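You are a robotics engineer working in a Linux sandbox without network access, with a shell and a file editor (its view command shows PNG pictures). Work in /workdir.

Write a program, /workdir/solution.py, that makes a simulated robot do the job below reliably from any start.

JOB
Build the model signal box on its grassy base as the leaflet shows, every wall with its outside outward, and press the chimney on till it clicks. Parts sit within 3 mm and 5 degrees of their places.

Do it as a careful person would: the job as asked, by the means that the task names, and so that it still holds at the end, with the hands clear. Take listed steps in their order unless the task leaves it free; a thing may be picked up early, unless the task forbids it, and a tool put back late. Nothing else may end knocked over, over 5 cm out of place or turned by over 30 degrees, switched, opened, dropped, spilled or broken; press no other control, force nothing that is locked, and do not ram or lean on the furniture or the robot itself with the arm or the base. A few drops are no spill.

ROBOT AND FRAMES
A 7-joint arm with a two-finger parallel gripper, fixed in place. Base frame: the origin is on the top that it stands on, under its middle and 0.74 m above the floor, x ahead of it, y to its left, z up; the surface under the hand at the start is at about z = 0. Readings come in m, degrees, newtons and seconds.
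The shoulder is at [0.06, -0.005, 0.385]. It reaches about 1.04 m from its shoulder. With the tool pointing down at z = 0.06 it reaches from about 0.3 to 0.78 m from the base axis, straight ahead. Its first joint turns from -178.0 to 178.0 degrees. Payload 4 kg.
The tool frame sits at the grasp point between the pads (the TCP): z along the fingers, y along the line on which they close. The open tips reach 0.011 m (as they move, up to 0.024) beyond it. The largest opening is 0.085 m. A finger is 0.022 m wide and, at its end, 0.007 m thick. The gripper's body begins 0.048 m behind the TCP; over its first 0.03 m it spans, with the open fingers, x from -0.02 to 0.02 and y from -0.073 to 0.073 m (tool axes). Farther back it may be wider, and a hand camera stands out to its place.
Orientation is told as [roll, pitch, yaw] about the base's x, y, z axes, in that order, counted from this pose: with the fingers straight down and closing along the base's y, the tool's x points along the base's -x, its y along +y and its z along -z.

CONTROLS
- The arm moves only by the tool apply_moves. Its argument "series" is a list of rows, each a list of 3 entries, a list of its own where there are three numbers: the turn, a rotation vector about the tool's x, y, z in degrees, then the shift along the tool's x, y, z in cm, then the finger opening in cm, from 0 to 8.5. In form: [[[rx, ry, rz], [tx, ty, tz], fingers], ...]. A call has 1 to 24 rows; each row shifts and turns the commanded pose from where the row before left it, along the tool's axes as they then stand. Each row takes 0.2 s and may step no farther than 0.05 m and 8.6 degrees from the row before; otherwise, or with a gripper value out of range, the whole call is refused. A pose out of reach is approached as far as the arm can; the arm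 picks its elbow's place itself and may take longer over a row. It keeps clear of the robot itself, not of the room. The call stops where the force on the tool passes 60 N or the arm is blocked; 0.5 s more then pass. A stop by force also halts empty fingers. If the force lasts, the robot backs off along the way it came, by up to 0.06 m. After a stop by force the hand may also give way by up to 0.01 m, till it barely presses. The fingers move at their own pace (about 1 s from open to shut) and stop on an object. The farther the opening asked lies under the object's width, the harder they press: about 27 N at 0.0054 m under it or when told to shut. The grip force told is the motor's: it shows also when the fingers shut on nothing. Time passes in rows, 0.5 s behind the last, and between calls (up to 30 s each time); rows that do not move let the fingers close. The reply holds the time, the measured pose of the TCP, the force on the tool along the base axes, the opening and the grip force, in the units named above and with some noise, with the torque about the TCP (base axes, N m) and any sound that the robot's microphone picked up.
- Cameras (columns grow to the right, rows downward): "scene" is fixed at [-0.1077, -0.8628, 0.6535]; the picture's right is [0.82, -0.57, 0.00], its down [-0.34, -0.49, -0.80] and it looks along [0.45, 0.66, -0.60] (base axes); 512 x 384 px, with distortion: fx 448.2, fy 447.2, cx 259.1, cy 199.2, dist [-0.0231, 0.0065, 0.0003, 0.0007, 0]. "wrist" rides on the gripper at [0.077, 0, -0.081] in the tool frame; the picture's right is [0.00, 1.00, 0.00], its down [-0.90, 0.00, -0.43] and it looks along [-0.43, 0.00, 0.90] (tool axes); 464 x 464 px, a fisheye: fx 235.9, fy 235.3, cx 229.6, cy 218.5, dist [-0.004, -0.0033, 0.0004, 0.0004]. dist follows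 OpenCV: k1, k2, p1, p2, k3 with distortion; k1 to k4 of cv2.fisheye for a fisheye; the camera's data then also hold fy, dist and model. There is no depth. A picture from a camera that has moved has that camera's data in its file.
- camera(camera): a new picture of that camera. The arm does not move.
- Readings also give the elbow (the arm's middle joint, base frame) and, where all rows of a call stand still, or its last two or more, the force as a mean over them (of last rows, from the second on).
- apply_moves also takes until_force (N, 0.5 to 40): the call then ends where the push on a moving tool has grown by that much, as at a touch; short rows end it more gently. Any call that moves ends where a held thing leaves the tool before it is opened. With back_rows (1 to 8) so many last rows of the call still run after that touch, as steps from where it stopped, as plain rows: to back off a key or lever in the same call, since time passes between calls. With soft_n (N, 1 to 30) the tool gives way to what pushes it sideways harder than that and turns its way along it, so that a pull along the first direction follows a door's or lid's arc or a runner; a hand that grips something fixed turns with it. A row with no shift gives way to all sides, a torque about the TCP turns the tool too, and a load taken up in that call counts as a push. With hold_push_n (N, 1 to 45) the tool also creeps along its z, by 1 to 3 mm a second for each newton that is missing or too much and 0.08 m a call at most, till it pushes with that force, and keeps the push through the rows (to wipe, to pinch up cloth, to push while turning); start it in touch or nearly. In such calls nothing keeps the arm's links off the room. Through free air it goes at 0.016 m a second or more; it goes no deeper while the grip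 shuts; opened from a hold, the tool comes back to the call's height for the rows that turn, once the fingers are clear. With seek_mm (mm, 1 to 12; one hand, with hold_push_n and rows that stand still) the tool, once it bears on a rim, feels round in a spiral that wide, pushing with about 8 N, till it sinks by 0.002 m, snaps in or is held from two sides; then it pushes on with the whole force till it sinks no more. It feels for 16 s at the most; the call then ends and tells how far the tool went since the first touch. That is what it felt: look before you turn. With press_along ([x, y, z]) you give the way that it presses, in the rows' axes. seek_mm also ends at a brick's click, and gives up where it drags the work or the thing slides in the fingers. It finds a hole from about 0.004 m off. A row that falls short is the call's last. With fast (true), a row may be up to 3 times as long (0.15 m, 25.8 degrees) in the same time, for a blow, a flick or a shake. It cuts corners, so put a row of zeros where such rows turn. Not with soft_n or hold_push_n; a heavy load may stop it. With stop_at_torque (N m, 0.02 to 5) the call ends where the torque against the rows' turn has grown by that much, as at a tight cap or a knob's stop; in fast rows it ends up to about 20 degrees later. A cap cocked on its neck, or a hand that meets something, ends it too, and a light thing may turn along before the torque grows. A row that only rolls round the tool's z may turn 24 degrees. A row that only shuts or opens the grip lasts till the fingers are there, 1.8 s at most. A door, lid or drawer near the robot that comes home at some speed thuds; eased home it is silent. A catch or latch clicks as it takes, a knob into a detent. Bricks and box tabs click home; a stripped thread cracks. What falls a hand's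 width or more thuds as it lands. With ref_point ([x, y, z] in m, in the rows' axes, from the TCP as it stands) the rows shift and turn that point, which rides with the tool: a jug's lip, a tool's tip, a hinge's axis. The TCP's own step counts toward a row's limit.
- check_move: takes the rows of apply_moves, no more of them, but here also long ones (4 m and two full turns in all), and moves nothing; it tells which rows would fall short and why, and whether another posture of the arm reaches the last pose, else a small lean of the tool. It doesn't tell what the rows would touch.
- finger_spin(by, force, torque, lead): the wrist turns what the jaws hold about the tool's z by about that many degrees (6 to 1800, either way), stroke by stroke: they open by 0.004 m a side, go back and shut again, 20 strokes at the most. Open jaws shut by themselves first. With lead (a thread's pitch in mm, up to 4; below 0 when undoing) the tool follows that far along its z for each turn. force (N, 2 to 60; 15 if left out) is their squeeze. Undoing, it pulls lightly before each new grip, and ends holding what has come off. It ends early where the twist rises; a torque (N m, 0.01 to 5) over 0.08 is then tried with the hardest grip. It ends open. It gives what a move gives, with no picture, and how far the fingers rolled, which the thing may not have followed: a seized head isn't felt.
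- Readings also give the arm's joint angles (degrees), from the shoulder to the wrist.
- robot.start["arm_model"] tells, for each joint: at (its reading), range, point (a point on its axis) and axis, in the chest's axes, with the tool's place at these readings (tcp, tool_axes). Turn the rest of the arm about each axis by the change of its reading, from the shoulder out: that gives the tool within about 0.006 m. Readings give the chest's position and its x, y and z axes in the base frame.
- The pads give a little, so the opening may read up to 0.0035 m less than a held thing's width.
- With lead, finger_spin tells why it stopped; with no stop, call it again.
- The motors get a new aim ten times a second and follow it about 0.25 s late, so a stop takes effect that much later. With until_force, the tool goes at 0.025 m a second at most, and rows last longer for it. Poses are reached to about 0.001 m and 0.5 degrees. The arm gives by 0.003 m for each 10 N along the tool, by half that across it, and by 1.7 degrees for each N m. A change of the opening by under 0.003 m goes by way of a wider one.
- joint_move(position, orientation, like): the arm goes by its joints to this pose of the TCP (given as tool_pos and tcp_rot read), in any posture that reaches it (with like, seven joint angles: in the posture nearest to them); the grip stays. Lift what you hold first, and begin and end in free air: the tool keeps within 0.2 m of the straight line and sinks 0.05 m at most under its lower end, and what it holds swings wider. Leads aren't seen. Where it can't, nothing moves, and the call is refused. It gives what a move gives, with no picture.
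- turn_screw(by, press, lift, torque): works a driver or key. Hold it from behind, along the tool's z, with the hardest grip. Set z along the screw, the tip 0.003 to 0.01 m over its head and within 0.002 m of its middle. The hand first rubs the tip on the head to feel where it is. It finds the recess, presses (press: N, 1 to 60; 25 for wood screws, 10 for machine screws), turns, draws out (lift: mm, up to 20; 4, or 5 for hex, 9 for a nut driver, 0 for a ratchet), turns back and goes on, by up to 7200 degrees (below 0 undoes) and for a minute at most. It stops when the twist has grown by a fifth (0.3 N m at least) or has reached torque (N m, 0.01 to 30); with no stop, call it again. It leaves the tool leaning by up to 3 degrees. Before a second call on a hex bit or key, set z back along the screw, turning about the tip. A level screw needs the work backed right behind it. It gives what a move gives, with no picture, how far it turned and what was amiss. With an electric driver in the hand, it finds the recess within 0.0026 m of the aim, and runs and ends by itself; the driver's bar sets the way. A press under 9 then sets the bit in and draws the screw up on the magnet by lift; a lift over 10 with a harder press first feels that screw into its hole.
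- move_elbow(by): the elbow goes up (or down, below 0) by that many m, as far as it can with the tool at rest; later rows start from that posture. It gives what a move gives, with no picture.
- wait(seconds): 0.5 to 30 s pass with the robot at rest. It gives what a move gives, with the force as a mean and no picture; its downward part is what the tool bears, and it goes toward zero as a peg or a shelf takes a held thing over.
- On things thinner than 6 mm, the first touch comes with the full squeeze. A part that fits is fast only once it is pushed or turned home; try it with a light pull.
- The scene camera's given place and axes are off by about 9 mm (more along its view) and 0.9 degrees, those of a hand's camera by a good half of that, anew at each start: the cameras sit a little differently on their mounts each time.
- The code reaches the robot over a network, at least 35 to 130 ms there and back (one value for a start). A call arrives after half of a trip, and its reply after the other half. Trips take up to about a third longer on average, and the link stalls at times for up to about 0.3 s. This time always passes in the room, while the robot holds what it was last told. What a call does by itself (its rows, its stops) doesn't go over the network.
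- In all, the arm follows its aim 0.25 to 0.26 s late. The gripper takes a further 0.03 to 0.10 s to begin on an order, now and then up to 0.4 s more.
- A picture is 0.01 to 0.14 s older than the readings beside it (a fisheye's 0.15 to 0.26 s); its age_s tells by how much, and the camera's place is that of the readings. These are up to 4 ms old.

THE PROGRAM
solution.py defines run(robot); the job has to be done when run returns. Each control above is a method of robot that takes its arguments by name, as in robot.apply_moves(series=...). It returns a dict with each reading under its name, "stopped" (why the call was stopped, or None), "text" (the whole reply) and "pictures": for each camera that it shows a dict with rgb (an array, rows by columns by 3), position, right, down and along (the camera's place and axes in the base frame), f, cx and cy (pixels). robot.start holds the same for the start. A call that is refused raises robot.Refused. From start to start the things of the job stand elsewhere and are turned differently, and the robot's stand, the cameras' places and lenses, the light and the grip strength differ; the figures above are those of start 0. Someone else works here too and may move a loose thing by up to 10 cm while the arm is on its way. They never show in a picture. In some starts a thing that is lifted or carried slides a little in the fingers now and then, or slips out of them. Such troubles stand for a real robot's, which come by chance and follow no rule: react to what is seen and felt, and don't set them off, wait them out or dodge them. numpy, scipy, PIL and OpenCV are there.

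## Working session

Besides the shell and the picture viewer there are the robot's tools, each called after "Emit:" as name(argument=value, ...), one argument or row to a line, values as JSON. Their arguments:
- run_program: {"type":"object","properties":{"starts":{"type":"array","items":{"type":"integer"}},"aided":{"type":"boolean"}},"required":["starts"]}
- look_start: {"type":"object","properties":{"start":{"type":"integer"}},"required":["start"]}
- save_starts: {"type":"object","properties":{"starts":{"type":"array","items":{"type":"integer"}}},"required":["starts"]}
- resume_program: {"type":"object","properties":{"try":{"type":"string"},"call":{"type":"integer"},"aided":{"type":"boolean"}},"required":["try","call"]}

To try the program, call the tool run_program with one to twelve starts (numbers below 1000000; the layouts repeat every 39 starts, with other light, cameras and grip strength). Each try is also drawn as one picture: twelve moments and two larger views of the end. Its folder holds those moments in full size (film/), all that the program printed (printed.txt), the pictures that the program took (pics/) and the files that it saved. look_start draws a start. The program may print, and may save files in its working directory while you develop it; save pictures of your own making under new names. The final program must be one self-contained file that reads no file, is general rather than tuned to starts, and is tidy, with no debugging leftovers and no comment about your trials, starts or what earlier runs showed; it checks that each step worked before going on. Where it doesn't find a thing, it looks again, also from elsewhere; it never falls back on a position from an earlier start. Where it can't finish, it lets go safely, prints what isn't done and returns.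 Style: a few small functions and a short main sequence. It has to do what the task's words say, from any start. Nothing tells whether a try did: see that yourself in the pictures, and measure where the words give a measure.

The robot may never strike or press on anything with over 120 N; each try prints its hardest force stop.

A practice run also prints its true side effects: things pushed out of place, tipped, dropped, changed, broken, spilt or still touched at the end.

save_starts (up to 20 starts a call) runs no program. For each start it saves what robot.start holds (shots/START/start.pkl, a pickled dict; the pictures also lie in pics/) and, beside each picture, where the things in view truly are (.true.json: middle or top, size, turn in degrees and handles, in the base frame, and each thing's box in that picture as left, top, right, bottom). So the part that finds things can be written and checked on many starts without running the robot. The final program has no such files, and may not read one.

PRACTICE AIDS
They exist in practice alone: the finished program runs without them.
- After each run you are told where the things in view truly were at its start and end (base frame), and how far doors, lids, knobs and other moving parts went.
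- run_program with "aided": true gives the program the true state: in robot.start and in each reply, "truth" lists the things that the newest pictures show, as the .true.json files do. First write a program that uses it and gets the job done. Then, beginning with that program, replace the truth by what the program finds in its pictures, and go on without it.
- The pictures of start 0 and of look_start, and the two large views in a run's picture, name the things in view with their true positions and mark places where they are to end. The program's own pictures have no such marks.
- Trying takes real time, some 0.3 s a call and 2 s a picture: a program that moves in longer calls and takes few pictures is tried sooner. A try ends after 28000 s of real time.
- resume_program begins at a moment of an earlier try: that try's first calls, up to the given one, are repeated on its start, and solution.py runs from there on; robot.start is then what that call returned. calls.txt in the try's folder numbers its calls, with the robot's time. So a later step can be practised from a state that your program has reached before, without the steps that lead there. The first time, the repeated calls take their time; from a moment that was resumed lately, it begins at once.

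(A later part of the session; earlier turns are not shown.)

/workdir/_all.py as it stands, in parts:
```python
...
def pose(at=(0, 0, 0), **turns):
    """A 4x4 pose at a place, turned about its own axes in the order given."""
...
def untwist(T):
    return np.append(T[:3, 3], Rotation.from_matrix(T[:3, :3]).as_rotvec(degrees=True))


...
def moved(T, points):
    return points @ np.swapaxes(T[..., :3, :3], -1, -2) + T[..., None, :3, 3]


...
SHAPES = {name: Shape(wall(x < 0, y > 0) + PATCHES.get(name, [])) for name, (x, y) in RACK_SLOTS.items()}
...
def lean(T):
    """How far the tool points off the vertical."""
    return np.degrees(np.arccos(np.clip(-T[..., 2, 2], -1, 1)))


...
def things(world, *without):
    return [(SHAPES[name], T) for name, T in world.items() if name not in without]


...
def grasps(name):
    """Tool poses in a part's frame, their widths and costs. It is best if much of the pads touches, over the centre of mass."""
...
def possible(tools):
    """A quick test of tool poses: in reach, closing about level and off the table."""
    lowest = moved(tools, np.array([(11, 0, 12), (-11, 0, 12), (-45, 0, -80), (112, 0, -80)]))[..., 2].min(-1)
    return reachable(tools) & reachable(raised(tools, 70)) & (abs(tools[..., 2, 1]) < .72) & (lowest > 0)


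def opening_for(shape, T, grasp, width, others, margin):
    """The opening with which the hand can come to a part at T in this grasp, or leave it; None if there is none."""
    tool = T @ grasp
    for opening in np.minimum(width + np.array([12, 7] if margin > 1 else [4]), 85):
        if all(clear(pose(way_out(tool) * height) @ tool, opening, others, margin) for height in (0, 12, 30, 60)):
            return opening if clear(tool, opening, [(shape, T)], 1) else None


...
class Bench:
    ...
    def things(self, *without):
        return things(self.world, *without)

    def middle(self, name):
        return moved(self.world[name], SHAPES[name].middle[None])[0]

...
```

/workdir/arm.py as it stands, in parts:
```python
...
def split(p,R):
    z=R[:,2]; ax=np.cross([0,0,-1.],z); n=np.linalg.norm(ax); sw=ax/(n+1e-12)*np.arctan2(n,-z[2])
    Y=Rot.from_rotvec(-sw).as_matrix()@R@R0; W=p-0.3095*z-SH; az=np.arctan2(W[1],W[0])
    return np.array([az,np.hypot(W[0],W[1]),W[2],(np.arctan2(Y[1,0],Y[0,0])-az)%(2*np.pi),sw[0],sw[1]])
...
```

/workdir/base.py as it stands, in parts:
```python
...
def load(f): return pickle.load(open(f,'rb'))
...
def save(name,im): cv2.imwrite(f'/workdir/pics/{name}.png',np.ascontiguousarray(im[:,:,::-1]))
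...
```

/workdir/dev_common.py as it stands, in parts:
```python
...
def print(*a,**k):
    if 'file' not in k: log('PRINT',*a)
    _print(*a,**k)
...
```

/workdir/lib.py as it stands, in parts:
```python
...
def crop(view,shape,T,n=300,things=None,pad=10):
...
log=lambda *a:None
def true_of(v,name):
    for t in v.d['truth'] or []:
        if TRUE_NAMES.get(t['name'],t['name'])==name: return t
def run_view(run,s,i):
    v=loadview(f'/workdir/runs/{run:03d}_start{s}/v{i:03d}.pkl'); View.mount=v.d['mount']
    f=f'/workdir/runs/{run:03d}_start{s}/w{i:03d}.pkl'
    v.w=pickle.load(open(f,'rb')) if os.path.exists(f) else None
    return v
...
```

View /workdir/pics/a.png

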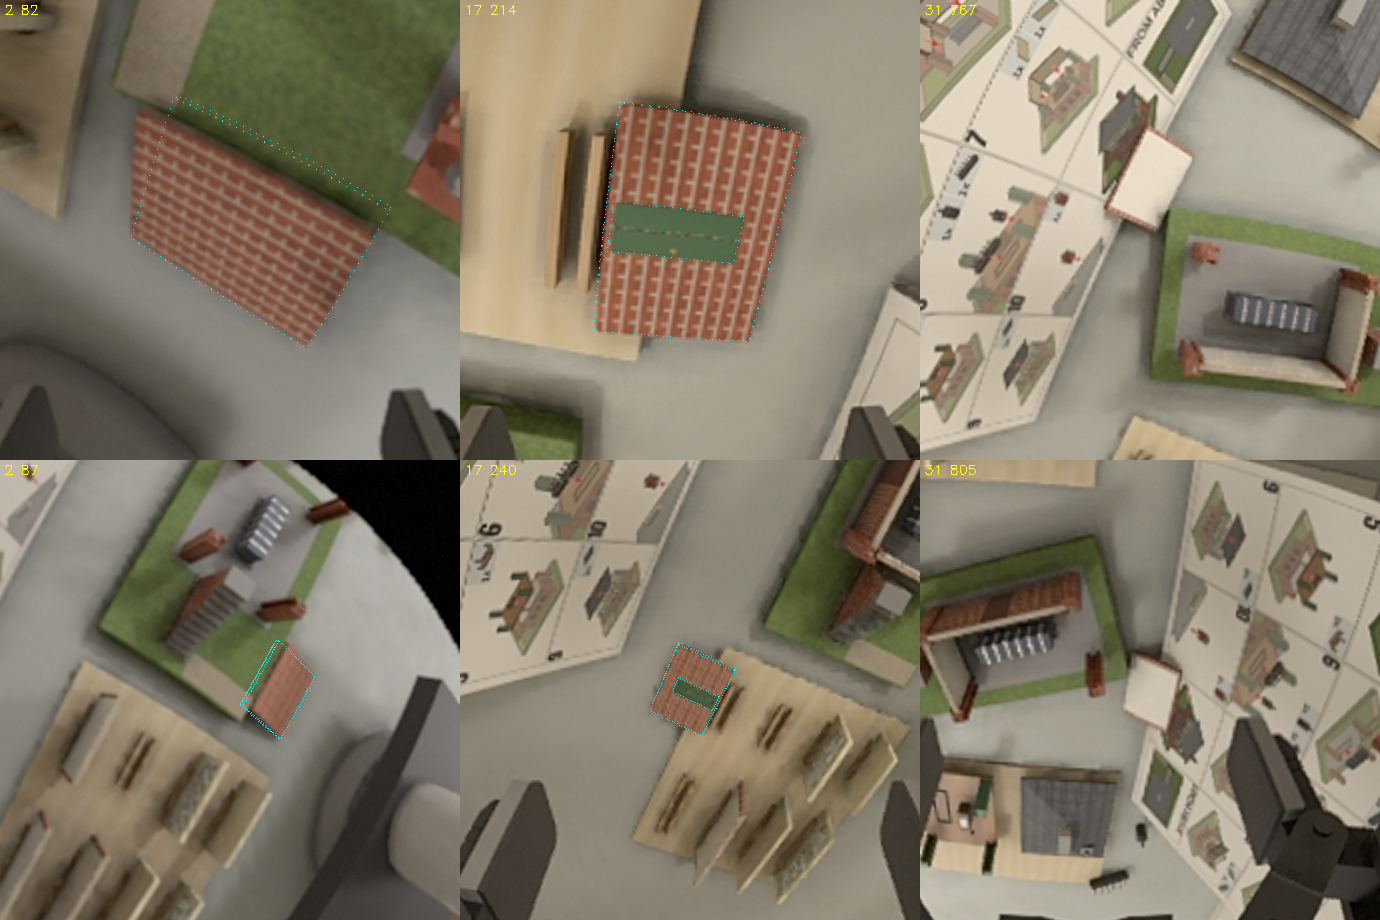

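```bash
cd /workdir && grep -n -B7 -A3 "STOPPED" runs/023_start24/log.txt | grep -v "slide\|fit_edges" | cut -c1-200 | head -30; grep -n "60 N\|force on the tool" runs/023_start24/replies.txt | cut -c1-420; grep -n -B3 -A2 "STOPPED" runs/023_start31/log.txt | cut -c1-200 | head; cat tex2.py | head -30
```

```text
322-[908 v124] press -> None
323-[910 v124] put lever frame True -> None
325-[911 v125] seated lever frame -> False
326-[914 v126] settle lever frame -> S(c2.16 e0.49 [347.36 -92.53  81.41   8.67   7.91  84.56])
327-[914 v126] plan lever frame 0 -> Move(grasp [ -0.     0.    33.58   0.   180.     0.  ] w13.8 o25.8 r25.8 lean 11/0 goal [351.31 -92.72  79.99   0.01   0.04  84.88])
328-[917 v127] judged -> S(c1.75 e0.42 [346.66 -92.57  81.67  11.41  10.44  84.31])
329:[924 v127] STOPPED stopped in row 3: the force on the tool passed its limit at 60 N (the readings are from after the stop); the commanded pose is now the measured one
330-[924 v127] pick lever frame TROUBLE it has slipped
331-[924 v127] PRINT lever frame: it has slipped
332-[926 v127] redirected lever frame -> Move(grasp [  -0.67    0.     35.91   -0.   -179.94   -0.  ] w13.8 o25.8 r25.8 lean 14/0 goal [500. 200.   0.   0.   0.   0.])
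94:94 apply_moves {'series': (7, [0.78, -0.01, 6.96], 0.0), 'until_force': 4} -> time: 173.4 | tool_pos: [0.5034, 0.2397, 0.0288] | tcp_rot: [0.3, -6.3, -180.0] | ft_force: [-0.6, -0.2, 2.0] | torque: [-0.01, 0.02, 0.0] | gripper_width: 0.016 | gripper_force: 41.7 | joint angles: [10.7, 63.8, -28.3, 86.5, 33.6, 44.2, -52.1] |     stopped in row 7: the force on the tool changed by as much as was asked; the commanded p
126:126 apply_moves {'series': (7, [0.02, 0.0, 7.0], 0.0), 'until_force': 4} -> time: 228.4 | tool_pos: [0.3102, -0.1849, 0.0658] | tcp_rot: [0.1, -0.5, 84.5] | ft_force: [-1.0, 0.7, 0.4] | torque: [-0.05, 0.04, 0.01] | gripper_width: 0.0219 | gripper_force: 42.0 | joint angles: [-38.3, 43.8, -1.5, 132.2, 7.9, 4.4, -66.2] |     stopped in row 7: the force on the tool changed by as much as was asked; the commanded pos
127:127 apply_moves {'series': (8, [0.07, -0.01, 8.0], 0.0), 'until_force': 7} -> time: 230.0 | tool_pos: [0.3106, -0.1847, 0.0656] | tcp_rot: [0.0, -0.2, 84.6] | ft_force: [0.7, -1.4, 1.4] | torque: [-0.05, 0.01, -0.01] | gripper_width: 0.0219 | gripper_force: 41.6 | joint angles: [-37.6, 43.8, -1.0, 132.4, 7.7, 3.9, -66.3] |     stopped in row 5: the force on the tool changed by as much as was asked; the commanded 
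163:163 apply_moves {'series': (7, [-0.03, -0.04, 7.0], 0.0), 'until_force': 4} -> time: 279.2 | tool_pos: [0.332, -0.0825, 0.0508] | tcp_rot: [0.2, 0.0, 84.5] | ft_force: [-0.1, 0.9, 0.1] | torque: [0.0, -0.02, 0.03] | gripper_width: 0.0177 | gripper_force: 41.2 | joint angles: [-16.8, 46.6, 0.4, 137.1, 3.1, -3.5, -81.6] |     stopped in row 7: the force on the tool changed by as much as was asked; the commanded pos
164:164 apply_moves {'series': (8, [-0.0, -0.03, 8.0], 0.0), 'until_force': 7} -> time: 280.6 | tool_pos: [0.332, -0.0824, 0.0508] | tcp_rot: [0.2, 0.0, 84.5] | ft_force: [0.0, 0.1, 0.3] | torque: [0.03, 0.01, -0.01] | gripper_width: 0.0177 | gripper_force: 42.4 | joint angles: [-16.8, 46.6, 0.3, 137.1, 3.1, -3.5, -81.5] |     stopped in row 4: the force on the tool changed by as much as was asked; the commanded pose
264:264 apply_moves {'series': (7, [-1.49, 0.06, 6.84], 0.0), 'until_force': 4} -> time: 434.6 | tool_pos: [0.3815, 0.4418, 0.017] | tcp_rot: [-0.1, 12.1, -150.4] | ft_force: [-0.3, -0.3, 0.6] | torque: [-0.02, 0.0, 0.04] | gripper_width: 0.0761 | gripper_force: 41.0 | joint angles: [49.9, 59.2, -11.0, 96.9, 48.5, 19.4, -70.4] |     stopped in row 5: the force on the tool changed by as much as was asked; the commande
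297:297 apply_moves {'series': (7, [4.7, -0.04, 5.19], 0.0), 'until_force': 4} -> time: 489.4 | tool_pos: [0.3273, 0.1003, 0.0573] | tcp_rot: [0.0, -42.2, 179.8] | ft_force: [-0.4, 0.7, 0.3] | torque: [0.01, -0.01, -0.02] | gripper_width: 0.0761 | gripper_force: 41.2 | joint angles: [-14.7, 74.0, -44.5, 95.5, 31.7, 70.1, -43.7] |     stopped in row 6: the force on the tool changed by as much as was asked; the command
298:298 apply_moves {'series': (8, [5.37, -0.0, 5.93], 0.0), 'until_force': 7} -> time: 491.0 | tool_pos: [0.3274, 0.0995, 0.0571] | tcp_rot: [-0.4, -42.3, -180.0] | ft_force: [-0.1, -0.9, 0.7] | torque: [0.03, -0.02, 0.0] | gripper_width: 0.0761 | gripper_force: 41.4 | joint angles: [-14.9, 74.1, -44.5, 95.4, 31.6, 70.2, -43.3] |     stopped in row 5: the force on the tool changed by as much as was asked; the comman
336:336 apply_moves {'series': (7, [0.05, 0.06, 7.0], 0.0), 'until_force': 4} -> time: 543.8 | tool_pos: [0.344, -0.1492, 0.0711] | tcp_rot: [0.2, -0.4, 174.6] | ft_force: [-0.1, -0.6, -0.2] | torque: [0.0, 0.0, -0.04] | gripper_width: 0.0045 | gripper_force: 38.9 | joint angles: [-47.2, 47.1, -26.9, 129.7, 71.8, 20.7, -48.0] |     stopped in row 4: the force on the tool changed by as much as was asked; the commanded
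337:337 apply_moves {'series': (8, [0.06, -0.03, 8.0], 0.0), 'until_force': 7} -> time: 545.3 | tool_pos: [0.3438, -0.1492, 0.0711] | tcp_rot: [0.2, -0.3, 174.6] | ft_force: [-0.2, -1.1, 1.0] | torque: [0.01, -0.03, -0.01] | gripper_width: 0.0045 | gripper_force: 39.2 | joint angles: [-47.1, 47.1, -26.7, 129.8, 71.9, 20.5, -48.1] |     stopped in row 4: the force on the tool changed by as much as was asked; the comma
412:412 apply_moves {'series': (7, [0.73, 0.0, 6.96], 0.0), 'until_force': 4} -> time: 646.3 | tool_pos: [0.2905, -0.0818, 0.1237] | tcp_rot: [0.1, -6.0, 84.6] | ft_force: [-0.4, -0.7, -0.7] | torque: [-0.06, -0.02, -0.01] | gripper_width: 0.0048 | gripper_force: 39.3 | joint angles: [-42.7, 33.7, -21.0, 141.5, 34.2, 10.4, -104.6] |     stopped in row 7: the force on the tool changed by as much as was asked; the comm
423:423 apply_moves {'series': (7, [0.73, -0.01, 6.96], 0.0), 'until_force': 4} -> time: 662.2 | tool_pos: [0.2894, -0.0819, 0.0704] | tcp_rot: [0.0, -6.0, 84.6] | ft_force: [-0.6, 0.9, 0.6] | torque: [-0.08, -0.01, 0.01] | gripper_width: 0.0048 | gripper_force: 39.1 | joint angles: [-29.9, 43.6, -3.8, 142.9, 35.5, -5.1, -103.7] |     stopped in row 4: the force on the tool changed by as much as was asked; the comman
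424:424 apply_moves {'series': (8, [0.84, 0.0, 7.96], 0.0), 'until_force': 7} -> time: 663.6 | tool_pos: [0.2894, -0.0819, 0.0704] | tcp_rot: [0.0, -6.0, 84.6] | ft_force: [-0.1, -0.1, 1.1] | torque: [-0.04, 0.02, 0.01] | gripper_width: 0.0048 | gripper_force: 39.2 | joint angles: [-29.9, 43.6, -3.9, 142.9, 35.4, -5.1, -103.6] |     stopped in row 4: the force on the tool changed by as much as was asked; the commande
514:514 apply_moves {'series': (7, [-0.04, 0.0, 7.0], 0.0), 'until_force': 4} -> time: 808.1 | tool_pos: [0.3013, 0.4789, 0.0213] | tcp_rot: [0.0, 0.4, -150.2] | ft_force: [0.2, 0.2, 0.9] | torque: [0.01, 0.04, 0.01] | gripper_width: 0.0556 | gripper_force: 41.1 | joint angles: [42.6, 67.6, -37.5, 86.2, 53.1, 45.0, -72.3] |     stopped in row 6: the force on the tool changed by as much as was asked; the commanded pos
552:552 apply_moves {'series': (7, [4.69, 0.0, 5.19], 0.0), 'until_force': 4} -> time: 863.9 | tool_pos: [0.3278, 0.1008, 0.0475] | tcp_rot: [0.1, -42.4, 179.9] | ft_force: [-0.3, 0.0, 0.6] | torque: [0.02, 0.04, -0.02] | gripper_width: 0.076 | gripper_force: 41.4 | joint angles: [-12.4, 73.5, -40.4, 94.8, 29.0, 68.2, -40.5] |     stopped in row 4: the force on the tool changed by as much as was asked; the commanded 
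553:553 apply_moves {'series': (8, [5.39, -0.01, 5.91], 0.0), 'until_force': 7} -> time: 865.4 | tool_pos: [0.3281, 0.1007, 0.0475] | tcp_rot: [0.1, -42.4, 179.9] | ft_force: [-0.8, -1.0, 1.9] | torque: [0.0, 0.01, 0.03] | gripper_width: 0.076 | gripper_force: 40.9 | joint angles: [-12.4, 73.5, -40.3, 94.7, 28.9, 68.2, -40.4] |     stopped in row 5: the force on the tool changed by as much as was asked; the commanded
589:589 apply_moves {'series': (7, [-0.03, 0.0, 7.0], 0.0), 'until_force': 4} -> time: 915.5 | tool_pos: [0.3376, -0.018, 0.0708] | tcp_rot: [0.1, 0.4, 174.7] | ft_force: [0.7, 0.0, 1.3] | torque: [-0.04, 0.03, -0.03] | gripper_width: 0.0049 | gripper_force: 39.2 | joint angles: [0.9, 42.6, 6.4, 139.1, 64.8, -4.6, -66.3] |     stopped in row 5: the force on the tool changed by as much as was asked; the commanded pose
590:590 apply_moves {'series': (8, [-0.06, -0.01, 8.0], 0.0), 'until_force': 7} -> time: 916.9 | tool_pos: [0.3372, -0.0183, 0.0705] | tcp_rot: [0.1, 0.3, 174.7] | ft_force: [0.3, -0.5, 2.3] | torque: [0.02, 0.07, -0.01] | gripper_width: 0.0049 | gripper_force: 38.6 | joint angles: [0.8, 42.6, 6.2, 139.1, 64.8, -4.5, -66.3] |     stopped in row 4: the force on the tool changed by as much as was asked; the commanded p
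670:670 apply_moves {'series': (7, [-0.03, 0.05, 7.0], 0.0), 'until_force': 4} -> time: 1026.2 | tool_pos: [0.2595, 0.4405, 0.0209] | tcp_rot: [-0.2, 0.1, -150.0] | ft_force: [0.0, -0.4, 0.5] | torque: [0.0, 0.01, 0.02] | gripper_width: 0.0557 | gripper_force: 41.1 | joint angles: [42.6, 64.6, -37.5, 97.7, 59.3, 39.6, -83.1] |     stopped in row 6: the force on the tool changed by as much as was asked; the commanded 
705:705 apply_moves {'series': (7, [-5.68, -0.0, 4.09], 0.0), 'until_force': 4} -> time: 1078.0 | tool_pos: [0.3317, 0.2363, 0.0603] | tcp_rot: [-0.2, 54.2, -0.2] | ft_force: [-0.6, 0.0, 1.3] | torque: [0.01, 0.03, -0.01] | gripper_width: 0.0556 | gripper_force: 40.6 | joint angles: [-5.4, 101.1, -78.9, 72.2, 47.6, 98.4, 113.7] |     stopped in row 7: the force on the tool changed by as much as was asked; the command
706:706 apply_moves {'series': (8, [-6.49, 0.02, 4.68], 0.0), 'until_force': 7} -> time: 1079.8 | tool_pos: [0.3321, 0.2362, 0.06] | tcp_rot: [0.3, 54.6, 0.3] | ft_force: [-0.4, -0.6, 0.5] | torque: [0.02, 0.02, 0.01] | gripper_width: 0.0556 | gripper_force: 41.0 | joint angles: [-5.3, 101.3, -78.8, 71.7, 47.4, 98.6, 114.2] |     stopped in row 6: the force on the tool changed by as much as was asked; the commanded p
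743:743 apply_moves {'series': (7, [-4.12, 0.0, 5.66], 0.0), 'until_force': 4} -> time: 1153.8 | tool_pos: [0.3725, -0.095, 0.0688] | tcp_rot: [0.4, 36.1, -95.3] | ft_force: [1.5, 0.0, -0.5] | torque: [0.04, 0.01, -0.03] | gripper_width: 0.0049 | gripper_force: 39.1 | joint angles: [-73.5, 67.7, -45.5, 113.1, 23.1, 35.5, 105.4] |     stopped in row 6: the force on the tool changed by as much as was asked; the command
744:744 apply_moves {'series': (8, [-4.71, -0.05, 6.46], 0.0), 'until_force': 7} -> time: 1155.4 | tool_pos: [0.3726, -0.0951, 0.0688] | tcp_rot: [0.4, 36.1, -95.2] | ft_force: [0.5, -0.4, 1.7] | torque: [0.04, 0.01, -0.04] | gripper_width: 0.0049 | gripper_force: 39.1 | joint angles: [-73.5, 67.7, -45.5, 113.1, 23.1, 35.6, 105.4] |     stopped in row 5: the force on the tool changed by as much as was asked; the comm
784:784 apply_moves {'series': (7, [0.01, 0.0, 7.0], 0.0), 'until_force': 4} -> time: 1212.3 | tool_pos: [0.3211, -0.083, 0.1141] | tcp_rot: [-0.3, -0.1, -95.4] | ft_force: [0.5, -0.2, -1.0] | torque: [-0.01, 0.02, 0.04] | gripper_width: 0.0139 | gripper_force: 41.8 | joint angles: [-28.4, 34.9, -14.2, 138.2, 45.9, 11.4, 56.0] |     stopped in row 6: the force on the tool changed by as much as was asked; the commande
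791:791 apply_moves {'series': (7, [0.01, 0.04, 7.0], 0.0), 'until_force': 4} -> time: 1220.2 | tool_pos: [0.3163, -0.0776, 0.1139] | tcp_rot: [-0.2, 0.0, -95.3] | ft_force: [0.5, 0.6, -0.9] | torque: [-0.03, 0.07, 0.02] | gripper_width: 0.0139 | gripper_force: 41.6 | joint angles: [-26.6, 34.5, -12.8, 139.4, 46.4, 10.0, 54.7] |     stopped in row 5: the force on the tool changed by as much as was asked; the commande
796:796 apply_moves {'series': (5, [0.0, 0.02, 5.0], 0.0), 'until_force': 4} -> time: 1226.6 | tool_pos: [0.3196, -0.0821, 0.1087] | tcp_rot: [-0.3, 0.0, -95.3] | ft_force: [-0.5, 0.7, -1.0] | torque: [-0.03, 0.0, 0.02] | gripper_width: 0.0139 | gripper_force: 41.8 | joint angles: [-26.8, 35.6, -12.0, 138.7, 47.0, 9.6, 55.0] |     stopped in row 3: the force on the tool changed by as much as was asked; the commanded 
797:797 apply_moves {'series': (8, [0.0, 0.04, 8.0], 0.0), 'until_force': 7} -> time: 1227.8 | tool_pos: [0.3195, -0.0819, 0.1087] | tcp_rot: [-0.3, 0.0, -95.4] | ft_force: [0.3, 0.1, -0.4] | torque: [0.01, 0.02, -0.04] | gripper_width: 0.0139 | gripper_force: 41.6 | joint angles: [-26.7, 35.6, -12.0, 138.7, 47.0, 9.6, 54.9] |     stopped in row 3: the force on the tool changed by as much as was asked; the commanded 
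831:831 apply_moves {'series': (7, [4.14, 0.0, 5.65], 0.0), 'until_force': 4} -> time: 1291.9 | tool_pos: [0.4695, 0.2562, 0.0286] | tcp_rot: [0.2, -36.3, -120.3] | ft_force: [-0.2, -0.5, 0.7] | torque: [-0.05, 0.0, 0.0] | gripper_width: 0.0157 | gripper_force: 41.5 | joint angles: [26.9, 82.0, -35.5, 52.2, 43.4, 92.9, -0.4] |     stopped in row 7: the force on the tool changed by as much as was asked; the commanded 
866:866 apply_moves {'series': (5, [-0.01, 0.01, 5.0], 0.0), 'until_force': 4} -> time: 1345.7 | tool_pos: [0.3174, -0.0436, 0.1093] | tcp_rot: [-0.3, 0.0, 144.5] | ft_force: [-0.9, 0.0, 0.4] | torque: [0.03, -0.03, 0.02] | gripper_width: 0.0154 | gripper_force: 41.9 | joint angles: [-15.1, 34.7, -6.5, 141.3, 40.0, 5.3, -65.7] |     stopped in row 3: the force on the tool changed by as much as was asked; the commande
867:867 apply_moves {'series': (8, [0.0, 0.04, 8.0], 0.0), 'until_force': 7} -> time: 1347.1 | tool_pos: [0.3174, -0.0436, 0.1093] | tcp_rot: [-0.3, 0.0, 144.5] | ft_force: [-0.2, -0.2, -0.4] | torque: [0.03, -0.01, -0.01] | gripper_width: 0.0154 | gripper_force: 41.7 | joint angles: [-15.0, 34.7, -6.5, 141.3, 39.9, 5.3, -65.6] |     stopped in row 4: the force on the tool changed by as much as was asked; the command
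907:907 apply_moves {'series': (7, [-0.71, -0.01, 6.96], 0.0), 'until_force': 4} -> time: 1404.4 | tool_pos: [0.3519, -0.0836, 0.1082] | tcp_rot: [0.0, 6.2, 84.9] | ft_force: [-1.5, 0.5, 1.0] | torque: [0.01, -0.02, 0.0] | gripper_width: 0.0141 | gripper_force: 41.9 | joint angles: [-7.7, 35.8, 2.9, 134.5, 26.0, 10.2, -110.5] |     stopped in row 7: the force on the tool changed by as much as was asked; the commanded
908:908 apply_moves {'series': (8, [-0.86, -0.0, 7.95], 0.0), 'until_force': 7} -> time: 1405.8 | tool_pos: [0.3521, -0.0835, 0.1082] | tcp_rot: [0.0, 6.2, 84.9] | ft_force: [0.5, -0.4, 0.3] | torque: [0.01, 0.0, -0.05] | gripper_width: 0.0141 | gripper_force: 41.4 | joint angles: [-7.7, 35.8, 3.0, 134.6, 25.9, 10.1, -110.4] |     stopped in row 4: the force on the tool changed by as much as was asked; the commanded 
924:924 apply_moves {'series': (5, [0.16, 9.6, -38.83], 0.0)} -> time: 1423.6 | tool_pos: [0.3565, -0.0932, 0.1191] | tcp_rot: [13.6, 0.1, 84.7] | ft_force: [-1.3, -0.2, 4.4] | torque: [0.02, 0.09, 0.03] | gripper_width: 0.0019 | gripper_force: 36.1 | joint angles: [-23.3, 39.9, -11.2, 118.7, 15.7, 36.6, -95.3] |     stops so far: 1, the hardest at 60 N | stopped in row 3: the force on the tool passed its limit at 60
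925:925 apply_moves {'series': (2, [-0.0, 0.0, 0.0], 0.0)} -> time: 1424.6 | tool_pos: [0.3567, -0.0933, 0.119] | tcp_rot: [13.6, 0.1, 84.7] | ft_force: [0.6, -0.5, 5.7] | mean force: [-0.06, 0.13, 5.26] | torque: [-0.03, 0.07, 0.0] | gripper_width: 0.0019 | gripper_force: 35.8 | joint angles: [-23.3, 39.9, -11.2, 118.7, 15.7, 36.5, -95.3] |     stops so far: 1, the hardest at 60 N
< truncated lines 45-656 >
... angles: [34.4, 43.9, -25.6, 128.2, 15.3, 20.1, -69.7] |     stops so far: 1, the hardest at 60 N
1700:1700 apply_moves {'series': (3, [0.87, 0.0, 3.23], 8.5), 'until_force': 7} -> time: 2527.3 | tool_pos: [0.1785, 0.2656, 0.0939] | tcp_rot: [-0.2, -14.8, 179.9] | ft_force: [0.5, 0.6, 0.2] | mean force: [-0.13, 0.11, -0.09] | torque: [-0.03, -0.01, 0.01] | gripper_width: 0.0854 | gripper_force: 0.1 | joint angles: [34.8, 44.5, -25.0, 128.5, 15.6, 19.2, -69.8] |     stops so far: 1, the hardest at 60 N
1703:1703 apply_moves {'series': (10, [-34.16, -16.9, -21.34], 8.5)} -> time: 2531.2 | tool_pos: [0.1438, 0.2723, 0.1121] | tcp_rot: [25.3, 0.2, -140.0] | ft_force: [0.2, -0.9, 0.4] | mean force: [-0.25, -0.07, 0.0] | torque: [-0.01, -0.01, -0.02] | gripper_width: 0.0854 | gripper_force: 0.0 | joint angles: [84.1, 43.3, -8.3, 120.9, 33.3, 41.7, -81.3] |     stops so far: 1, the hardest at 60 N
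1704:1704 apply_moves {'series': (5, [0.0, -13.72, 29.41], 8.5), 'until_force': 7} -> time: 2533.5 | tool_pos: [0.1421, 0.2726, 0.0807] | tcp_rot: [25.2, 0.2, -140.0] | ft_force: [-0.5, -0.1, 0.4] | mean force: [0.11, 0.28, -0.35] | torque: [-0.02, 0.0, 0.03] | gripper_width: 0.0854 | gripper_force: 0.1 | joint angles: [85.9, 47.9, -6.2, 120.8, 35.3, 37.1, -84.0] |     stops so far: 1, the hardest at 60 N
1707:1707 apply_moves {'series': (16, [-22.53, 73.27, 1.43], 8.5)} -> time: 2542.1 | tool_pos: [0.2183, 0.2295, 0.1118] | tcp_rot: [0.2, -15.1, -40.2] | ft_force: [0.1, 0.6, -0.1] | mean force: [-0.06, -0.14, 0.09] | torque: [-0.01, 0.0, 0.0] | gripper_width: 0.0854 | gripper_force: 0.1 | joint angles: [51.4, 40.5, -26.4, 134.3, 66.8, 33.7, 2.4] |     stops so far: 1, the hardest at 60 N
1710:1710 apply_moves {'series': (24, [16.57, 9.42, 3.71], 1.7)} -> time: 2548.6 | tool_pos: [0.2271, 0.2385, 0.1059] | tcp_rot: [9.1, -4.5, 122.5] | ft_force: [-0.3, -0.7, -0.3] | torque: [0.03, 0.0, -0.01] | gripper_width: 0.0167 | gripper_force: 0.0 | joint angles: [42.5, 38.4, -6.8, 128.8, -7.2, 20.9, -98.4] |     stops so far: 1, the hardest at 60 N
1711:1711 apply_moves {'series': (6, [4.05, 1.21, -4.13], 1.7)} -> time: 2550.4 | tool_pos: [0.2279, 0.2352, 0.1098] | tcp_rot: [13.2, -0.3, 90.3] | ft_force: [0.5, -0.9, -1.1] | mean force: [0.03, -0.1, 0.01] | torque: [-0.05, 0.03, 0.03] | gripper_width: 0.0167 | gripper_force: 0.1 | joint angles: [43.2, 38.1, -1.3, 128.1, -20.8, 24.7, -114.3] |     stops so far: 1, the hardest at 60 N
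1712:1712 apply_moves {'series': (3, [0.04, -3.5, 14.27], 1.7), 'until_force': 7} -> time: 2552.0 | tool_pos: [0.228, 0.2352, 0.0942] | tcp_rot: [13.3, -0.2, 90.3] | ft_force: [0.0, 0.0, 0.0] | mean force: [-0.22, 0.18, -0.04] | torque: [-0.01, -0.02, 0.03] | gripper_width: 0.0167 | gripper_force: 0.1 | joint angles: [41.7, 40.8, -3.5, 128.2, -19.6, 21.6, -115.2] |     stops so far: 1, the hardest at 60 N
1714:1714 apply_moves {'series': (2, [0.07, 0.53, 12.22], 1.7)} -> time: 2554.1 | tool_pos: [0.2257, 0.2351, 0.083] | tcp_rot: [13.6, 0.2, 90.3] | ft_force: [0.1, -0.8, 0.3] | torque: [-0.02, 0.05, 0.03] | gripper_width: 0.0167 | gripper_force: 0.0 | joint angles: [41.7, 42.8, -3.8, 128.0, -20.0, 20.3, -115.0] |     stops so far: 1, the hardest at 60 N
1715:1715 apply_moves {'series': (2, [-0.04, 0.96, 0.8], 1.7)} -> time: 2555.1 | tool_pos: [0.224, 0.2352, 0.0824] | tcp_rot: [13.6, 0.1, 90.3] | ft_force: [-0.1, -0.3, 0.3] | torque: [-0.03, -0.01, 0.04] | gripper_width: 0.0167 | gripper_force: 0.0 | joint angles: [41.8, 43.0, -3.9, 128.2, -20.1, 19.8, -115.0] |     stops so far: 1, the hardest at 60 N
1716:1716 apply_moves {'series': (8, [-0.01, -0.81, 31.8], 1.7), 'until_force': 5} -> time: 2557.3 | tool_pos: [0.2167, 0.2344, 0.0528] | tcp_rot: [13.6, 0.2, 90.3] | ft_force: [0.3, 0.7, -0.1] | torque: [0.0, -0.01, 0.0] | gripper_width: 0.0167 | gripper_force: 0.0 | joint angles: [41.1, 48.2, -6.0, 128.9, -21.6, 13.8, -113.7] |     stops so far: 1, the hardest at 60 N
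1717:1717 apply_moves {'series': (2, [-0.71, -0.67, 1.31], 1.7)} -> time: 2558.3 | tool_pos: [0.2164, 0.2346, 0.0509] | tcp_rot: [13.6, 0.1, 90.3] | ft_force: [0.0, -0.4, -1.0] | torque: [0.03, -0.02, -0.01] | gripper_width: 0.0167 | gripper_force: 0.1 | joint angles: [41.0, 48.5, -6.1, 128.9, -21.7, 13.4, -113.6] |     stops so far: 1, the hardest at 60 N
1718:1718 apply_moves {'series': (2, [-0.51, -0.5, -0.6], 1.7)} -> time: 2559.3 | tool_pos: [0.2183, 0.2348, 0.0507] | tcp_rot: [13.6, 0.1, 90.3] | ft_force: [0.1, 0.5, -0.4] | torque: [0.01, -0.01, -0.02] | gripper_width: 0.0167 | gripper_force: 0.1 | joint angles: [40.9, 48.5, -6.0, 128.6, -21.6, 13.7, -113.5] |     stops so far: 1, the hardest at 60 N
1719:1719 apply_moves {'series': (2, [-0.22, 0.98, -0.23], 1.7)} -> time: 2560.3 | tool_pos: [0.2167, 0.235, 0.0519] | tcp_rot: [13.6, 0.1, 90.3] | ft_force: [0.6, -0.5, 0.8] | torque: [-0.01, 0.04, 0.0] | gripper_width: 0.0167 | gripper_force: 0.0 | joint angles: [41.1, 48.3, -6.0, 128.9, -21.7, 13.6, -113.6] |     stops so far: 1, the hardest at 60 N
1720:1720 apply_moves {'series': (1, [0.0, 0.0, 0.0], 0.0)} -> time: 2561.5 | tool_pos: [0.2167, 0.235, 0.0519] | tcp_rot: [13.6, 0.1, 90.3] | ft_force: [-0.3, -0.4, -0.7] | mean force: [0.04, 0.17, -0.09] | torque: [0.01, 0.0, 0.02] | gripper_width: 0.0045 | gripper_force: 38.1 | joint angles: [41.1, 48.3, -6.0, 128.9, -21.7, 13.6, -113.6] |     stops so far: 1, the hardest at 60 N
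1721:1721 apply_moves {'series': (4, [0.08, 9.77, -38.79], 0.0)} -> time: 2562.9 | tool_pos: [0.2152, 0.2357, 0.092] | tcp_rot: [13.8, 0.3, 90.3] | ft_force: [-0.2, 0.7, 0.4] | torque: [-0.01, 0.03, -0.01] | gripper_width: 0.0045 | gripper_force: 38.4 | joint angles: [43.4, 41.1, -3.3, 129.1, -21.2, 21.0, -115.2] |     stops so far: 1, the hardest at 60 N
1723:1723 apply_moves {'series': (24, [116.06, 160.74, -142.36], 0.0)} -> time: 2568.6 | tool_pos: [0.3719, -0.0725, 0.2114] | tcp_rot: [-0.5, 0.1, -103.2] | ft_force: [-0.4, -0.8, -0.2] | torque: [0.07, 0.0, 0.03] | gripper_width: 0.0045 | gripper_force: 38.4 | joint angles: [-40.0, 24.4, -34.4, 124.4, 22.2, 37.7, 66.9] |     stops so far: 1, the hardest at 60 N
1724:1724 apply_moves {'series': (3, [-14.92, 2.73, -0.98], 0.0)} -> time: 2569.8 | tool_pos: [0.3714, -0.087, 0.2124] | tcp_rot: [0.1, 0.2, -95.2] | ft_force: [-0.1, -1.2, 0.5] | mean force: [-0.11, -0.2, -0.31] | torque: [-0.03, 0.01, -0.02] | gripper_width: 0.0045 | gripper_force: 38.4 | joint angles: [-44.2, 24.8, -36.7, 124.3, 23.8, 37.7, 75.8] |     stops so far: 1, the hardest at 60 N
1726:1726 apply_moves {'series': (2, [-0.12, 2.46, -0.0], 0.0)} -> time: 2571.0 | tool_pos: [0.3747, -0.0871, 0.2124] | tcp_rot: [0.1, 0.2, -95.2] | ft_force: [-0.8, -0.2, -0.3] | torque: [0.01, 0.02, -0.04] | gripper_width: 0.0045 | gripper_force: 38.7 | joint angles: [-43.9, 25.1, -36.5, 123.8, 23.9, 38.0, 75.6] |     stops so far: 1, the hardest at 60 N
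1727:1727 apply_moves {'series': (1, [-0.0, 0.0, 7.56], 0.0), 'until_force': 5} -> time: 2571.9 | tool_pos: [0.3741, -0.0874, 0.2045] | tcp_rot: [0.1, 0.2, -95.2] | ft_force: [0.5, 0.1, -0.1] | torque: [0.01, 0.01, 0.02] | gripper_width: 0.0045 | gripper_force: 38.1 | joint angles: [-43.1, 26.0, -35.5, 124.5, 25.0, 36.4, 74.6] |     stops so far: 1, the hardest at 60 N
1728:1728 apply_moves {'series': (17, [-0.01, 0.01, 25.0], 0.0), 'until_force': 3} -> time: 2575.9 | tool_pos: [0.3743, -0.0874, 0.1778] | tcp_rot: [0.1, 0.2, -95.2] | ft_force: [0.4, 1.1, 0.1] | torque: [0.01, -0.02, 0.01] | gripper_width: 0.0045 | gripper_force: 38.5 | joint angles: [-39.7, 29.4, -31.6, 126.1, 29.0, 31.5, 71.0] |     stops so far: 1, the hardest at 60 N
1729:1729 apply_moves {'series': (2, [0.02, -0.47, -2.04], 0.0)} -> time: 2576.9 | tool_pos: [0.3744, -0.0876, 0.18] | tcp_rot: [0.1, 0.2, -95.3] | ft_force: [0.8, -0.2, -0.7] | torque: [0.02, -0.01, -0.02] | gripper_width: 0.0045 | gripper_force: 37.9 | joint angles: [-40.0, 29.1, -31.9, 126.0, 28.7, 31.9, 71.3] |     stops so far: 1, the hardest at 60 N
1730:1730 apply_moves {'series': (2, [0.21, -0.58, 0.16], 0.0)} -> time: 2577.9 | tool_pos: [0.3743, -0.0875, 0.1798] | tcp_rot: [0.1, 0.2, -95.2] | ft_force: [-0.4, 0.4, -0.4] | torque: [-0.02, -0.01, 0.0] | gripper_width: 0.0045 | gripper_force: 38.5 | joint angles: [-40.0, 29.1, -31.9, 126.0, 28.7, 31.9, 71.3] |     stops so far: 1, the hardest at 60 N
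1731:1731 apply_moves {'series': (2, [0.08, -0.33, -0.03], 0.0)} -> time: 2578.9 | tool_pos: [0.3743, -0.0875, 0.1799] | tcp_rot: [0.1, 0.2, -95.2] | ft_force: [0.8, 0.3, -0.9] | torque: [0.0, -0.01, 0.02] | gripper_width: 0.0045 | gripper_force: 38.3 | joint angles: [-40.0, 29.1, -31.9, 126.0, 28.7, 31.9, 71.3] |     stops so far: 1, the hardest at 60 N
1732:1732 apply_moves {'series': (2, [0.07, -0.28, 0.03], 0.0)} -> time: 2580.0 | tool_pos: [0.3743, -0.0875, 0.1799] | tcp_rot: [0.1, 0.2, -95.2] | ft_force: [-0.9, 0.2, 0.0] | torque: [0.02, -0.03, -0.01] | gripper_width: 0.0045 | gripper_force: 38.7 | joint angles: [-40.0, 29.1, -31.9, 126.0, 28.7, 31.9, 71.3] |     stops so far: 1, the hardest at 60 N
1733:1733 apply_moves {'series': (2, [0.07, -0.28, 0.03], 0.0)} -> time: 2581.0 | tool_pos: [0.3728, -0.0877, 0.1806] | tcp_rot: [0.1, 0.2, -95.2] | ft_force: [-0.2, -0.1, 0.1] | torque: [0.04, 0.01, 0.03] | gripper_width: 0.0045 | gripper_force: 38.3 | joint angles: [-40.2, 28.9, -32.1, 126.2, 28.6, 31.9, 71.4] |     stops so far: 1, the hardest at 60 N
1734:1734 apply_moves {'series': (2, [0.23, 0.5, 0.38], 0.0)} -> time: 2582.0 | tool_pos: [0.3729, -0.0877, 0.1806] | tcp_rot: [0.1, 0.2, -95.2] | ft_force: [-0.5, 0.1, -1.8] | torque: [0.01, -0.01, -0.04] | gripper_width: 0.0045 | gripper_force: 38.8 | joint angles: [-40.2, 28.9, -32.1, 126.2, 28.6, 31.9, 71.4] |     stops so far: 1, the hardest at 60 N
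1735:1735 apply_moves {'series': (7, [-0.0, 0.0, 7.0], 0.0), 'until_force': 4} -> time: 2584.0 | tool_pos: [0.3729, -0.0871, 0.1728] | tcp_rot: [0.1, 0.2, -95.2] | ft_force: [-0.4, 0.1, 0.1] | torque: [0.03, 0.01, -0.02] | gripper_width: 0.0045 | gripper_force: 38.5 | joint angles: [-39.1, 29.9, -30.8, 126.7, 29.8, 30.4, 70.3] |     stops so far: 1, the hardest at 60 N
1736:1736 apply_moves {'series': (5, [-0.01, 0.01, 18.0], 0.0), 'until_force': 6} -> time: 2585.6 | tool_pos: [0.3738, -0.0863, 0.1541] | tcp_rot: [0.1, 0.2, -95.2] | ft_force: [-0.4, -0.3, -0.3] | torque: [0.0, -0.01, -0.03] | gripper_width: 0.0045 | gripper_force: 38.3 | joint angles: [-36.3, 32.3, -27.5, 127.5, 32.6, 26.9, 67.5] |     stops so far: 1, the hardest at 60 N
1737:1737 apply_moves {'series': (17, [-0.01, 0.01, 25.0], 0.0), 'until_force': 4} -> time: 2589.6 | tool_pos: [0.3732, -0.0865, 0.1292] | tcp_rot: [0.1, 0.2, -95.2] | ft_force: [-0.4, -1.3, -1.0] | torque: [0.01, -0.05, 0.01] | gripper_width: 0.0045 | gripper_force: 38.3 | joint angles: [-32.7, 35.5, -22.7, 128.6, 36.4, 21.9, 64.3] |     stops so far: 1, the hardest at 60 N
1738:1738 apply_moves {'series': (7, [-0.0, 0.0, 7.0], 0.0), 'until_force': 4} -> time: 2591.4 | tool_pos: [0.3742, -0.0874, 0.1268] | tcp_rot: [0.1, 0.1, -95.2] | ft_force: [0.2, -0.1, 0.6] | torque: [0.03, 0.0, -0.01] | gripper_width: 0.0045 | gripper_force: 38.5 | joint angles: [-32.3, 35.9, -22.2, 128.6, 36.7, 21.5, 64.0] |     stops so far: 1, the hardest at 60 N | stopped in row 6: the force on the tool changed
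1739:1739 apply_moves {'series': (8, [-0.01, -0.01, 8.0], 0.0), 'until_force': 7} -> time: 2592.9 | tool_pos: [0.374, -0.0873, 0.1268] | tcp_rot: [0.1, 0.1, -95.3] | ft_force: [-0.3, -0.5, 0.9] | torque: [-0.03, 0.0, -0.02] | gripper_width: 0.0045 | gripper_force: 38.5 | joint angles: [-32.3, 35.9, -22.2, 128.6, 36.8, 21.5, 64.0] |     stops so far: 1, the hardest at 60 N | stopped in row 4: the force on the tool cha
1740:1740 apply_moves {'series': (1, [0.0, 0.0, 0.0], 1.7)} -> time: 2593.9 | tool_pos: [0.3739, -0.086, 0.1268] | tcp_rot: [0.1, 0.1, -95.3] | ft_force: [-0.4, 0.0, -0.1] | mean force: [0.17, 0.02, 0.1] | torque: [0.02, 0.04, 0.01] | gripper_width: 0.0168 | gripper_force: 0.0 | joint angles: [-32.0, 35.9, -22.1, 128.7, 36.7, 21.4, 63.7] |     stops so far: 1, the hardest at 60 N
1741:1741 apply_moves {'series': (7, [0.1, 0.1, -60.0], 1.7)} -> time: 2596.0 | tool_pos: [0.3709, -0.0862, 0.1844] | tcp_rot: [0.1, 0.1, -95.3] | ft_force: [-0.2, 0.2, 0.7] | mean force: [0.0, 0.25, 0.74] | torque: [-0.01, -0.04, -0.01] | gripper_width: 0.0168 | gripper_force: 0.2 | joint angles: [-40.5, 28.2, -32.6, 126.4, 28.1, 32.4, 71.6] |     stops so far: 1, the hardest at 60 N
1743:1743 apply_moves {'series': (5, [0.17, 0.17, -100.0], 1.7), 'until_force': 10} -> time: 2600.8 | tool_pos: [0.373, -0.0878, 0.2885] | tcp_rot: [0.2, 0.1, -95.3] | ft_force: [0.2, 0.5, -1.0] | torque: [0.0, -0.02, 0.0] | gripper_width: 0.0168 | gripper_force: 0.0 | joint angles: [-51.3, 15.9, -42.9, 117.2, 13.6, 51.7, 85.7] |     stops so far: 1, the hardest at 60 N
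from lib import *
acc=collections.defaultdict(list)
for s in 7,18,19,25,27,29,33,37,14:
    for i in range(len(glob.glob(f'runs/016_start{s}/v*.pkl'))):
        v=run_view(16,s,i)
        if i<10: continue
        W=v.d['world']; eye=v.camera[:3,3]; wh=None
        for n in RACK_SLOTS:
            t=true_of(v,n)
            if not t or n not in W or t['tilt']>1: continue
            T=W[n].copy(); S=SHAPES[n]; c=np.array(t['centre'])*1000; e=(c-moved(T,S.middle[None])[0])@T[:3,:3]
            if abs(e[1])>1.2 or abs(e[0])>1.2: continue
            for side in -1,1:
                d=eye-c; cos=side*T[:3,1]@unit(d)
                if cos<.33 or norm(d)>330: continue
                X,Z=np.meshgrid(np.arange(-64,64,.5)+.25,np.arange(59,-3,-.5)-.25); P=moved(T,np.c_[X.ravel(),np.full(X.size,2.5*side),Z.ravel()])
                px=v.project(P); sub=px.reshape(*X.shape,2)[::4,::4].reshape(-1,2)
                vis=(v.trace(sub,things(W,n))[0]>norm(P.reshape(*X.shape,3)[::4,::4].reshape(-1,3)-eye,axis=1)-1)&v.shows(sub)
                if vis.mean()<.3: continue
                vis=cv2.resize(cv2.erode(np.uint8(vis).reshape(31,64),np.ones((2,2))),X.shape[::-1],interpolation=0)>0
                im=cv2.remap(v.rgb,np.float32(px.reshape(*X.shape,2)),None,cv2.INTER_CUBIC).astype(np.float32)
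                if wh is None: wh=Evidence.white(type('e',(),dict(view=v))(),things(W))
                im/=wh; im[~vis]=np.nan; acc[n,side].append((cos/norm(d)**2,im))
tex={k:np.nanmedian([im for _,im in sorted(a,key=lambda p:-p[0])[:14]],0) for k,a in acc.items()}
pickle.dump(tex,open('tex.pkl','wb')); ims=[]
for n in RACK_SLOTS:
    for side in -1,1:
        im=np.uint8(np.clip(np.nan_to_num(tex.get((n,side),np.zeros((124,256,3))))*200,0,255)); im=cv2.resize(im,None,fx=1.5,fy=1.5)
        for x in range(-60,61,10): im[-5:,int((x+64)*3)]=(0,255,255)
        for z in range(0,60,10): im[int((59-z)*3),:5]=(0,255,255)
```

```bash
cd /workdir; sed -n 308,323p runs/023_start24/log.txt | cut -c1-190; python - <<'E'
from lib import *
n='lever frame'; ims=[]
for i in 122,123,124,125,126,127:
    v=run_view(23,24,i); t=true_of(v,n); print(i,t and (t['centre'],t['yaw'],t['tilt']))
    if t: ims.append(crop(v,SHAPES[n],pose(np.array(t['centre'])*1000,z=t['yaw'])@pose(-SHAPES[n].middle),230,things=[],pad=15))
tex=pickle.load(open('tex.pkl','rb')); row=[]
for n in 'plain short wall','plain long wall':
    im=np.uint8(np.clip(np.nan_to_num(tex[n,-1])*230,0,255)); row.append(cv2.resize(im,(690,334),interpolation=cv2.INTER_CUBIC))
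save('a',np.vstack([np.hstack(ims),np.hstack(row)]))
E
```

```text
[848 v119] pick stove -> None
[851 v120] slide floor -> ([332.54 -83.41  74.     0.01   0.04  84.62], 0.56)
[866 v120] lower -> -0.09
[867 v120] press -> None
[869 v120] put stove True -> None
[870 v121] fit_edges stove -> ([317.69 -43.58  80.     0.04   0.04 144.63], 0.51)
[870 v121] seated stove -> True
[870 v121] ===== 8 build_in lever frame time 1350.10 cpu 204
[874 v122] settle lever frame -> S(c3.32 e0.55 [ 473.69 -620.59    0.     -0.     -0.     85.44])
[874 v122] plan lever frame 0 -> Move(grasp [   8.56    0.     27.15   -0.   -174.     -0.  ] w13.8 o25.8 r25.8 lean 6/6 goal [351.7  -93.24  79.99   0.01   0.04  84.62])
[878 v123] judged -> S(c3.28 e0.58 [ 473.83 -620.09    0.     -0.      0.     85.38])
[887 v123] pick lever frame -> None
[890 v124] slide floor -> ([332.1  -82.97  74.     0.01   0.04  84.88], 0.55)
[907 v124] lower -> 1.21
[908 v124] press -> None
[910 v124] put lever frame True -> None
122 ([0.474, -0.621, 0.014], 85.0, 0)
123 ([0.474, -0.621, 0.014], 85.0, 0)
124 ([0.351, -0.092, 0.176], 85.0, 0)
125 ([0.35, -0.093, 0.094], 85.0, 0)
126 ([0.35, -0.093, 0.094], 85.0, 0)
127 ([0.35, -0.093, 0.094], 85.0, 0)
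```

View /workdir/pics/a.png

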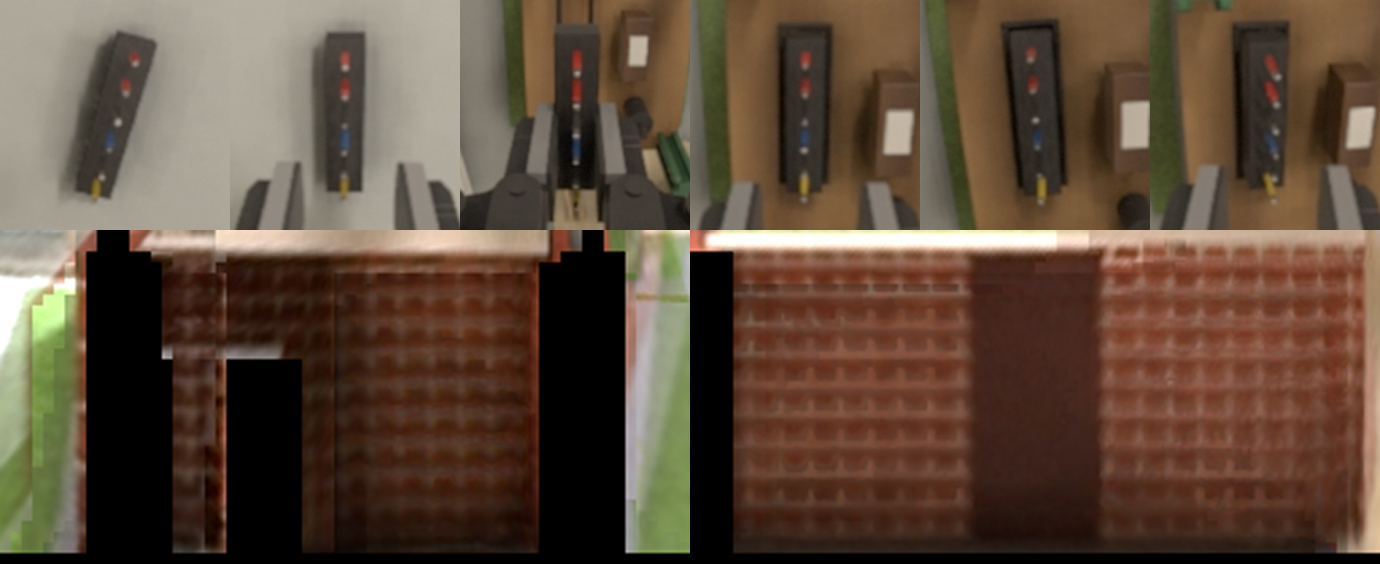

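```bash
cd /workdir
python - <<'E'
import glob,re,collections,numpy as np
d=collections.defaultdict(list)
for f in sorted(glob.glob('/workdir/runs/016_*/log.txt')+glob.glob('/workdir/runs/023_*/log.txt')):
    L=open(f).read().split('\n')
    for a,b in zip(L,L[1:]):
        m=re.match(r'\[\d+ v(\d+)\] seated (.*) -> (\w+)',b)
        if m:
            e=float(re.findall(r', ([\d.]+)\)',a)[-1]); d[m[2]].append(e)
            if m[3]=='False': print(f[14:25],b,a[-75:])
for k,v in d.items(): print(k,len(v),np.round(np.percentile(v,[0,20,50,100]),2))
E
python - <<'E'
from lib import *
n='brick door wall'; v=run_view(23,17,214); W=v.d['world']; T=W[n]; print(untwist(T), moved(T,SHAPES[n].middle[None]), moved(T,SHAPES[n].corners)[:,2].min())
tools,widths,costs=grasps(n); picks=T@tools; ok=possible(picks)&(lean(picks)<62)
for w in np.unique(widths):
    js=np.flatnonzero(ok&(widths==w)); js=js[::max(1,len(js)//300)]
    good=[j for j in js if opening_for(SHAPES[n],T,tools[j],w,things(W,n),1)]
    print(w,ok[widths==w].sum(),len(js),len(good),[round(lean(picks[j])) for j in good[:20]])
E
```

```text
016_start14 [666 v71] seated long glazed wall -> False ng glazed wall -> ([ 318.25 -133.39   80.04   -0.04   -0.01   91.96], 0.36)
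016_start19 [435 v80] seated short glazed wall -> False rt glazed wall -> ([ 316.67 -208.79   80.05   -0.04   -0.03   -3.56], 0.41)
016_start33 [548 v59] seated lever frame -> False it_edges lever frame -> ([287.19  47.88  80.     0.11  -0.06 -89.43], 0.35)
023_start2/ [67 v13] seated staircase -> False  fit_edges staircase -> ([329.37 -35.85  17.99  -0.07   0.04 -92.53], 0.40)
023_start24 [911 v125] seated lever frame -> False it_edges lever frame -> ([352.17 -92.78  80.     0.06   0.07  84.8 ], 0.27)
staircase 19 [0.4  0.5  0.65 0.8 ]
locking frame 18 [0.49 0.54 0.64 0.76]
plain short wall 17 [0.55 0.62 0.79 0.85]
plain long wall 17 [0.58 0.73 0.83 0.89]
brick door wall 14 [0.5  0.72 0.78 0.88]
windowed wall 11 [0.56 0.68 0.77 0.83]
floor 11 [0.57 0.6  0.68 0.72]
stove 10 [0.47 0.54 0.6  0.77]
lever frame 12 [0.27 0.44 0.55 0.63]
boarded door wall 10 [0.49 0.62 0.71 0.8 ]
long boarded wall 10 [0.67 0.7  0.72 0.88]
short glazed wall 10 [0.41 0.52 0.72 0.83]
long glazed wall 10 [0.36 0.57 0.74 0.85]
roof 9 [0.72 0.73 0.74 0.78]
chimney 9 [0.45 0.5  0.54 0.67]
[372.28 297.57  11.17 -75.66  75.88 -64.82] [[399.96 297.54   6.89]] 1.2697555362706225e-07
5.0 0 0 0 []
56.0 2033 339 0 []
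76.0 1534 307 101 [9, 9, 9, 9, 9, 9, 9, 15, 15, 15, 15, 15, 15, 21, 21, 21, 21, 21, 21, 27]
```

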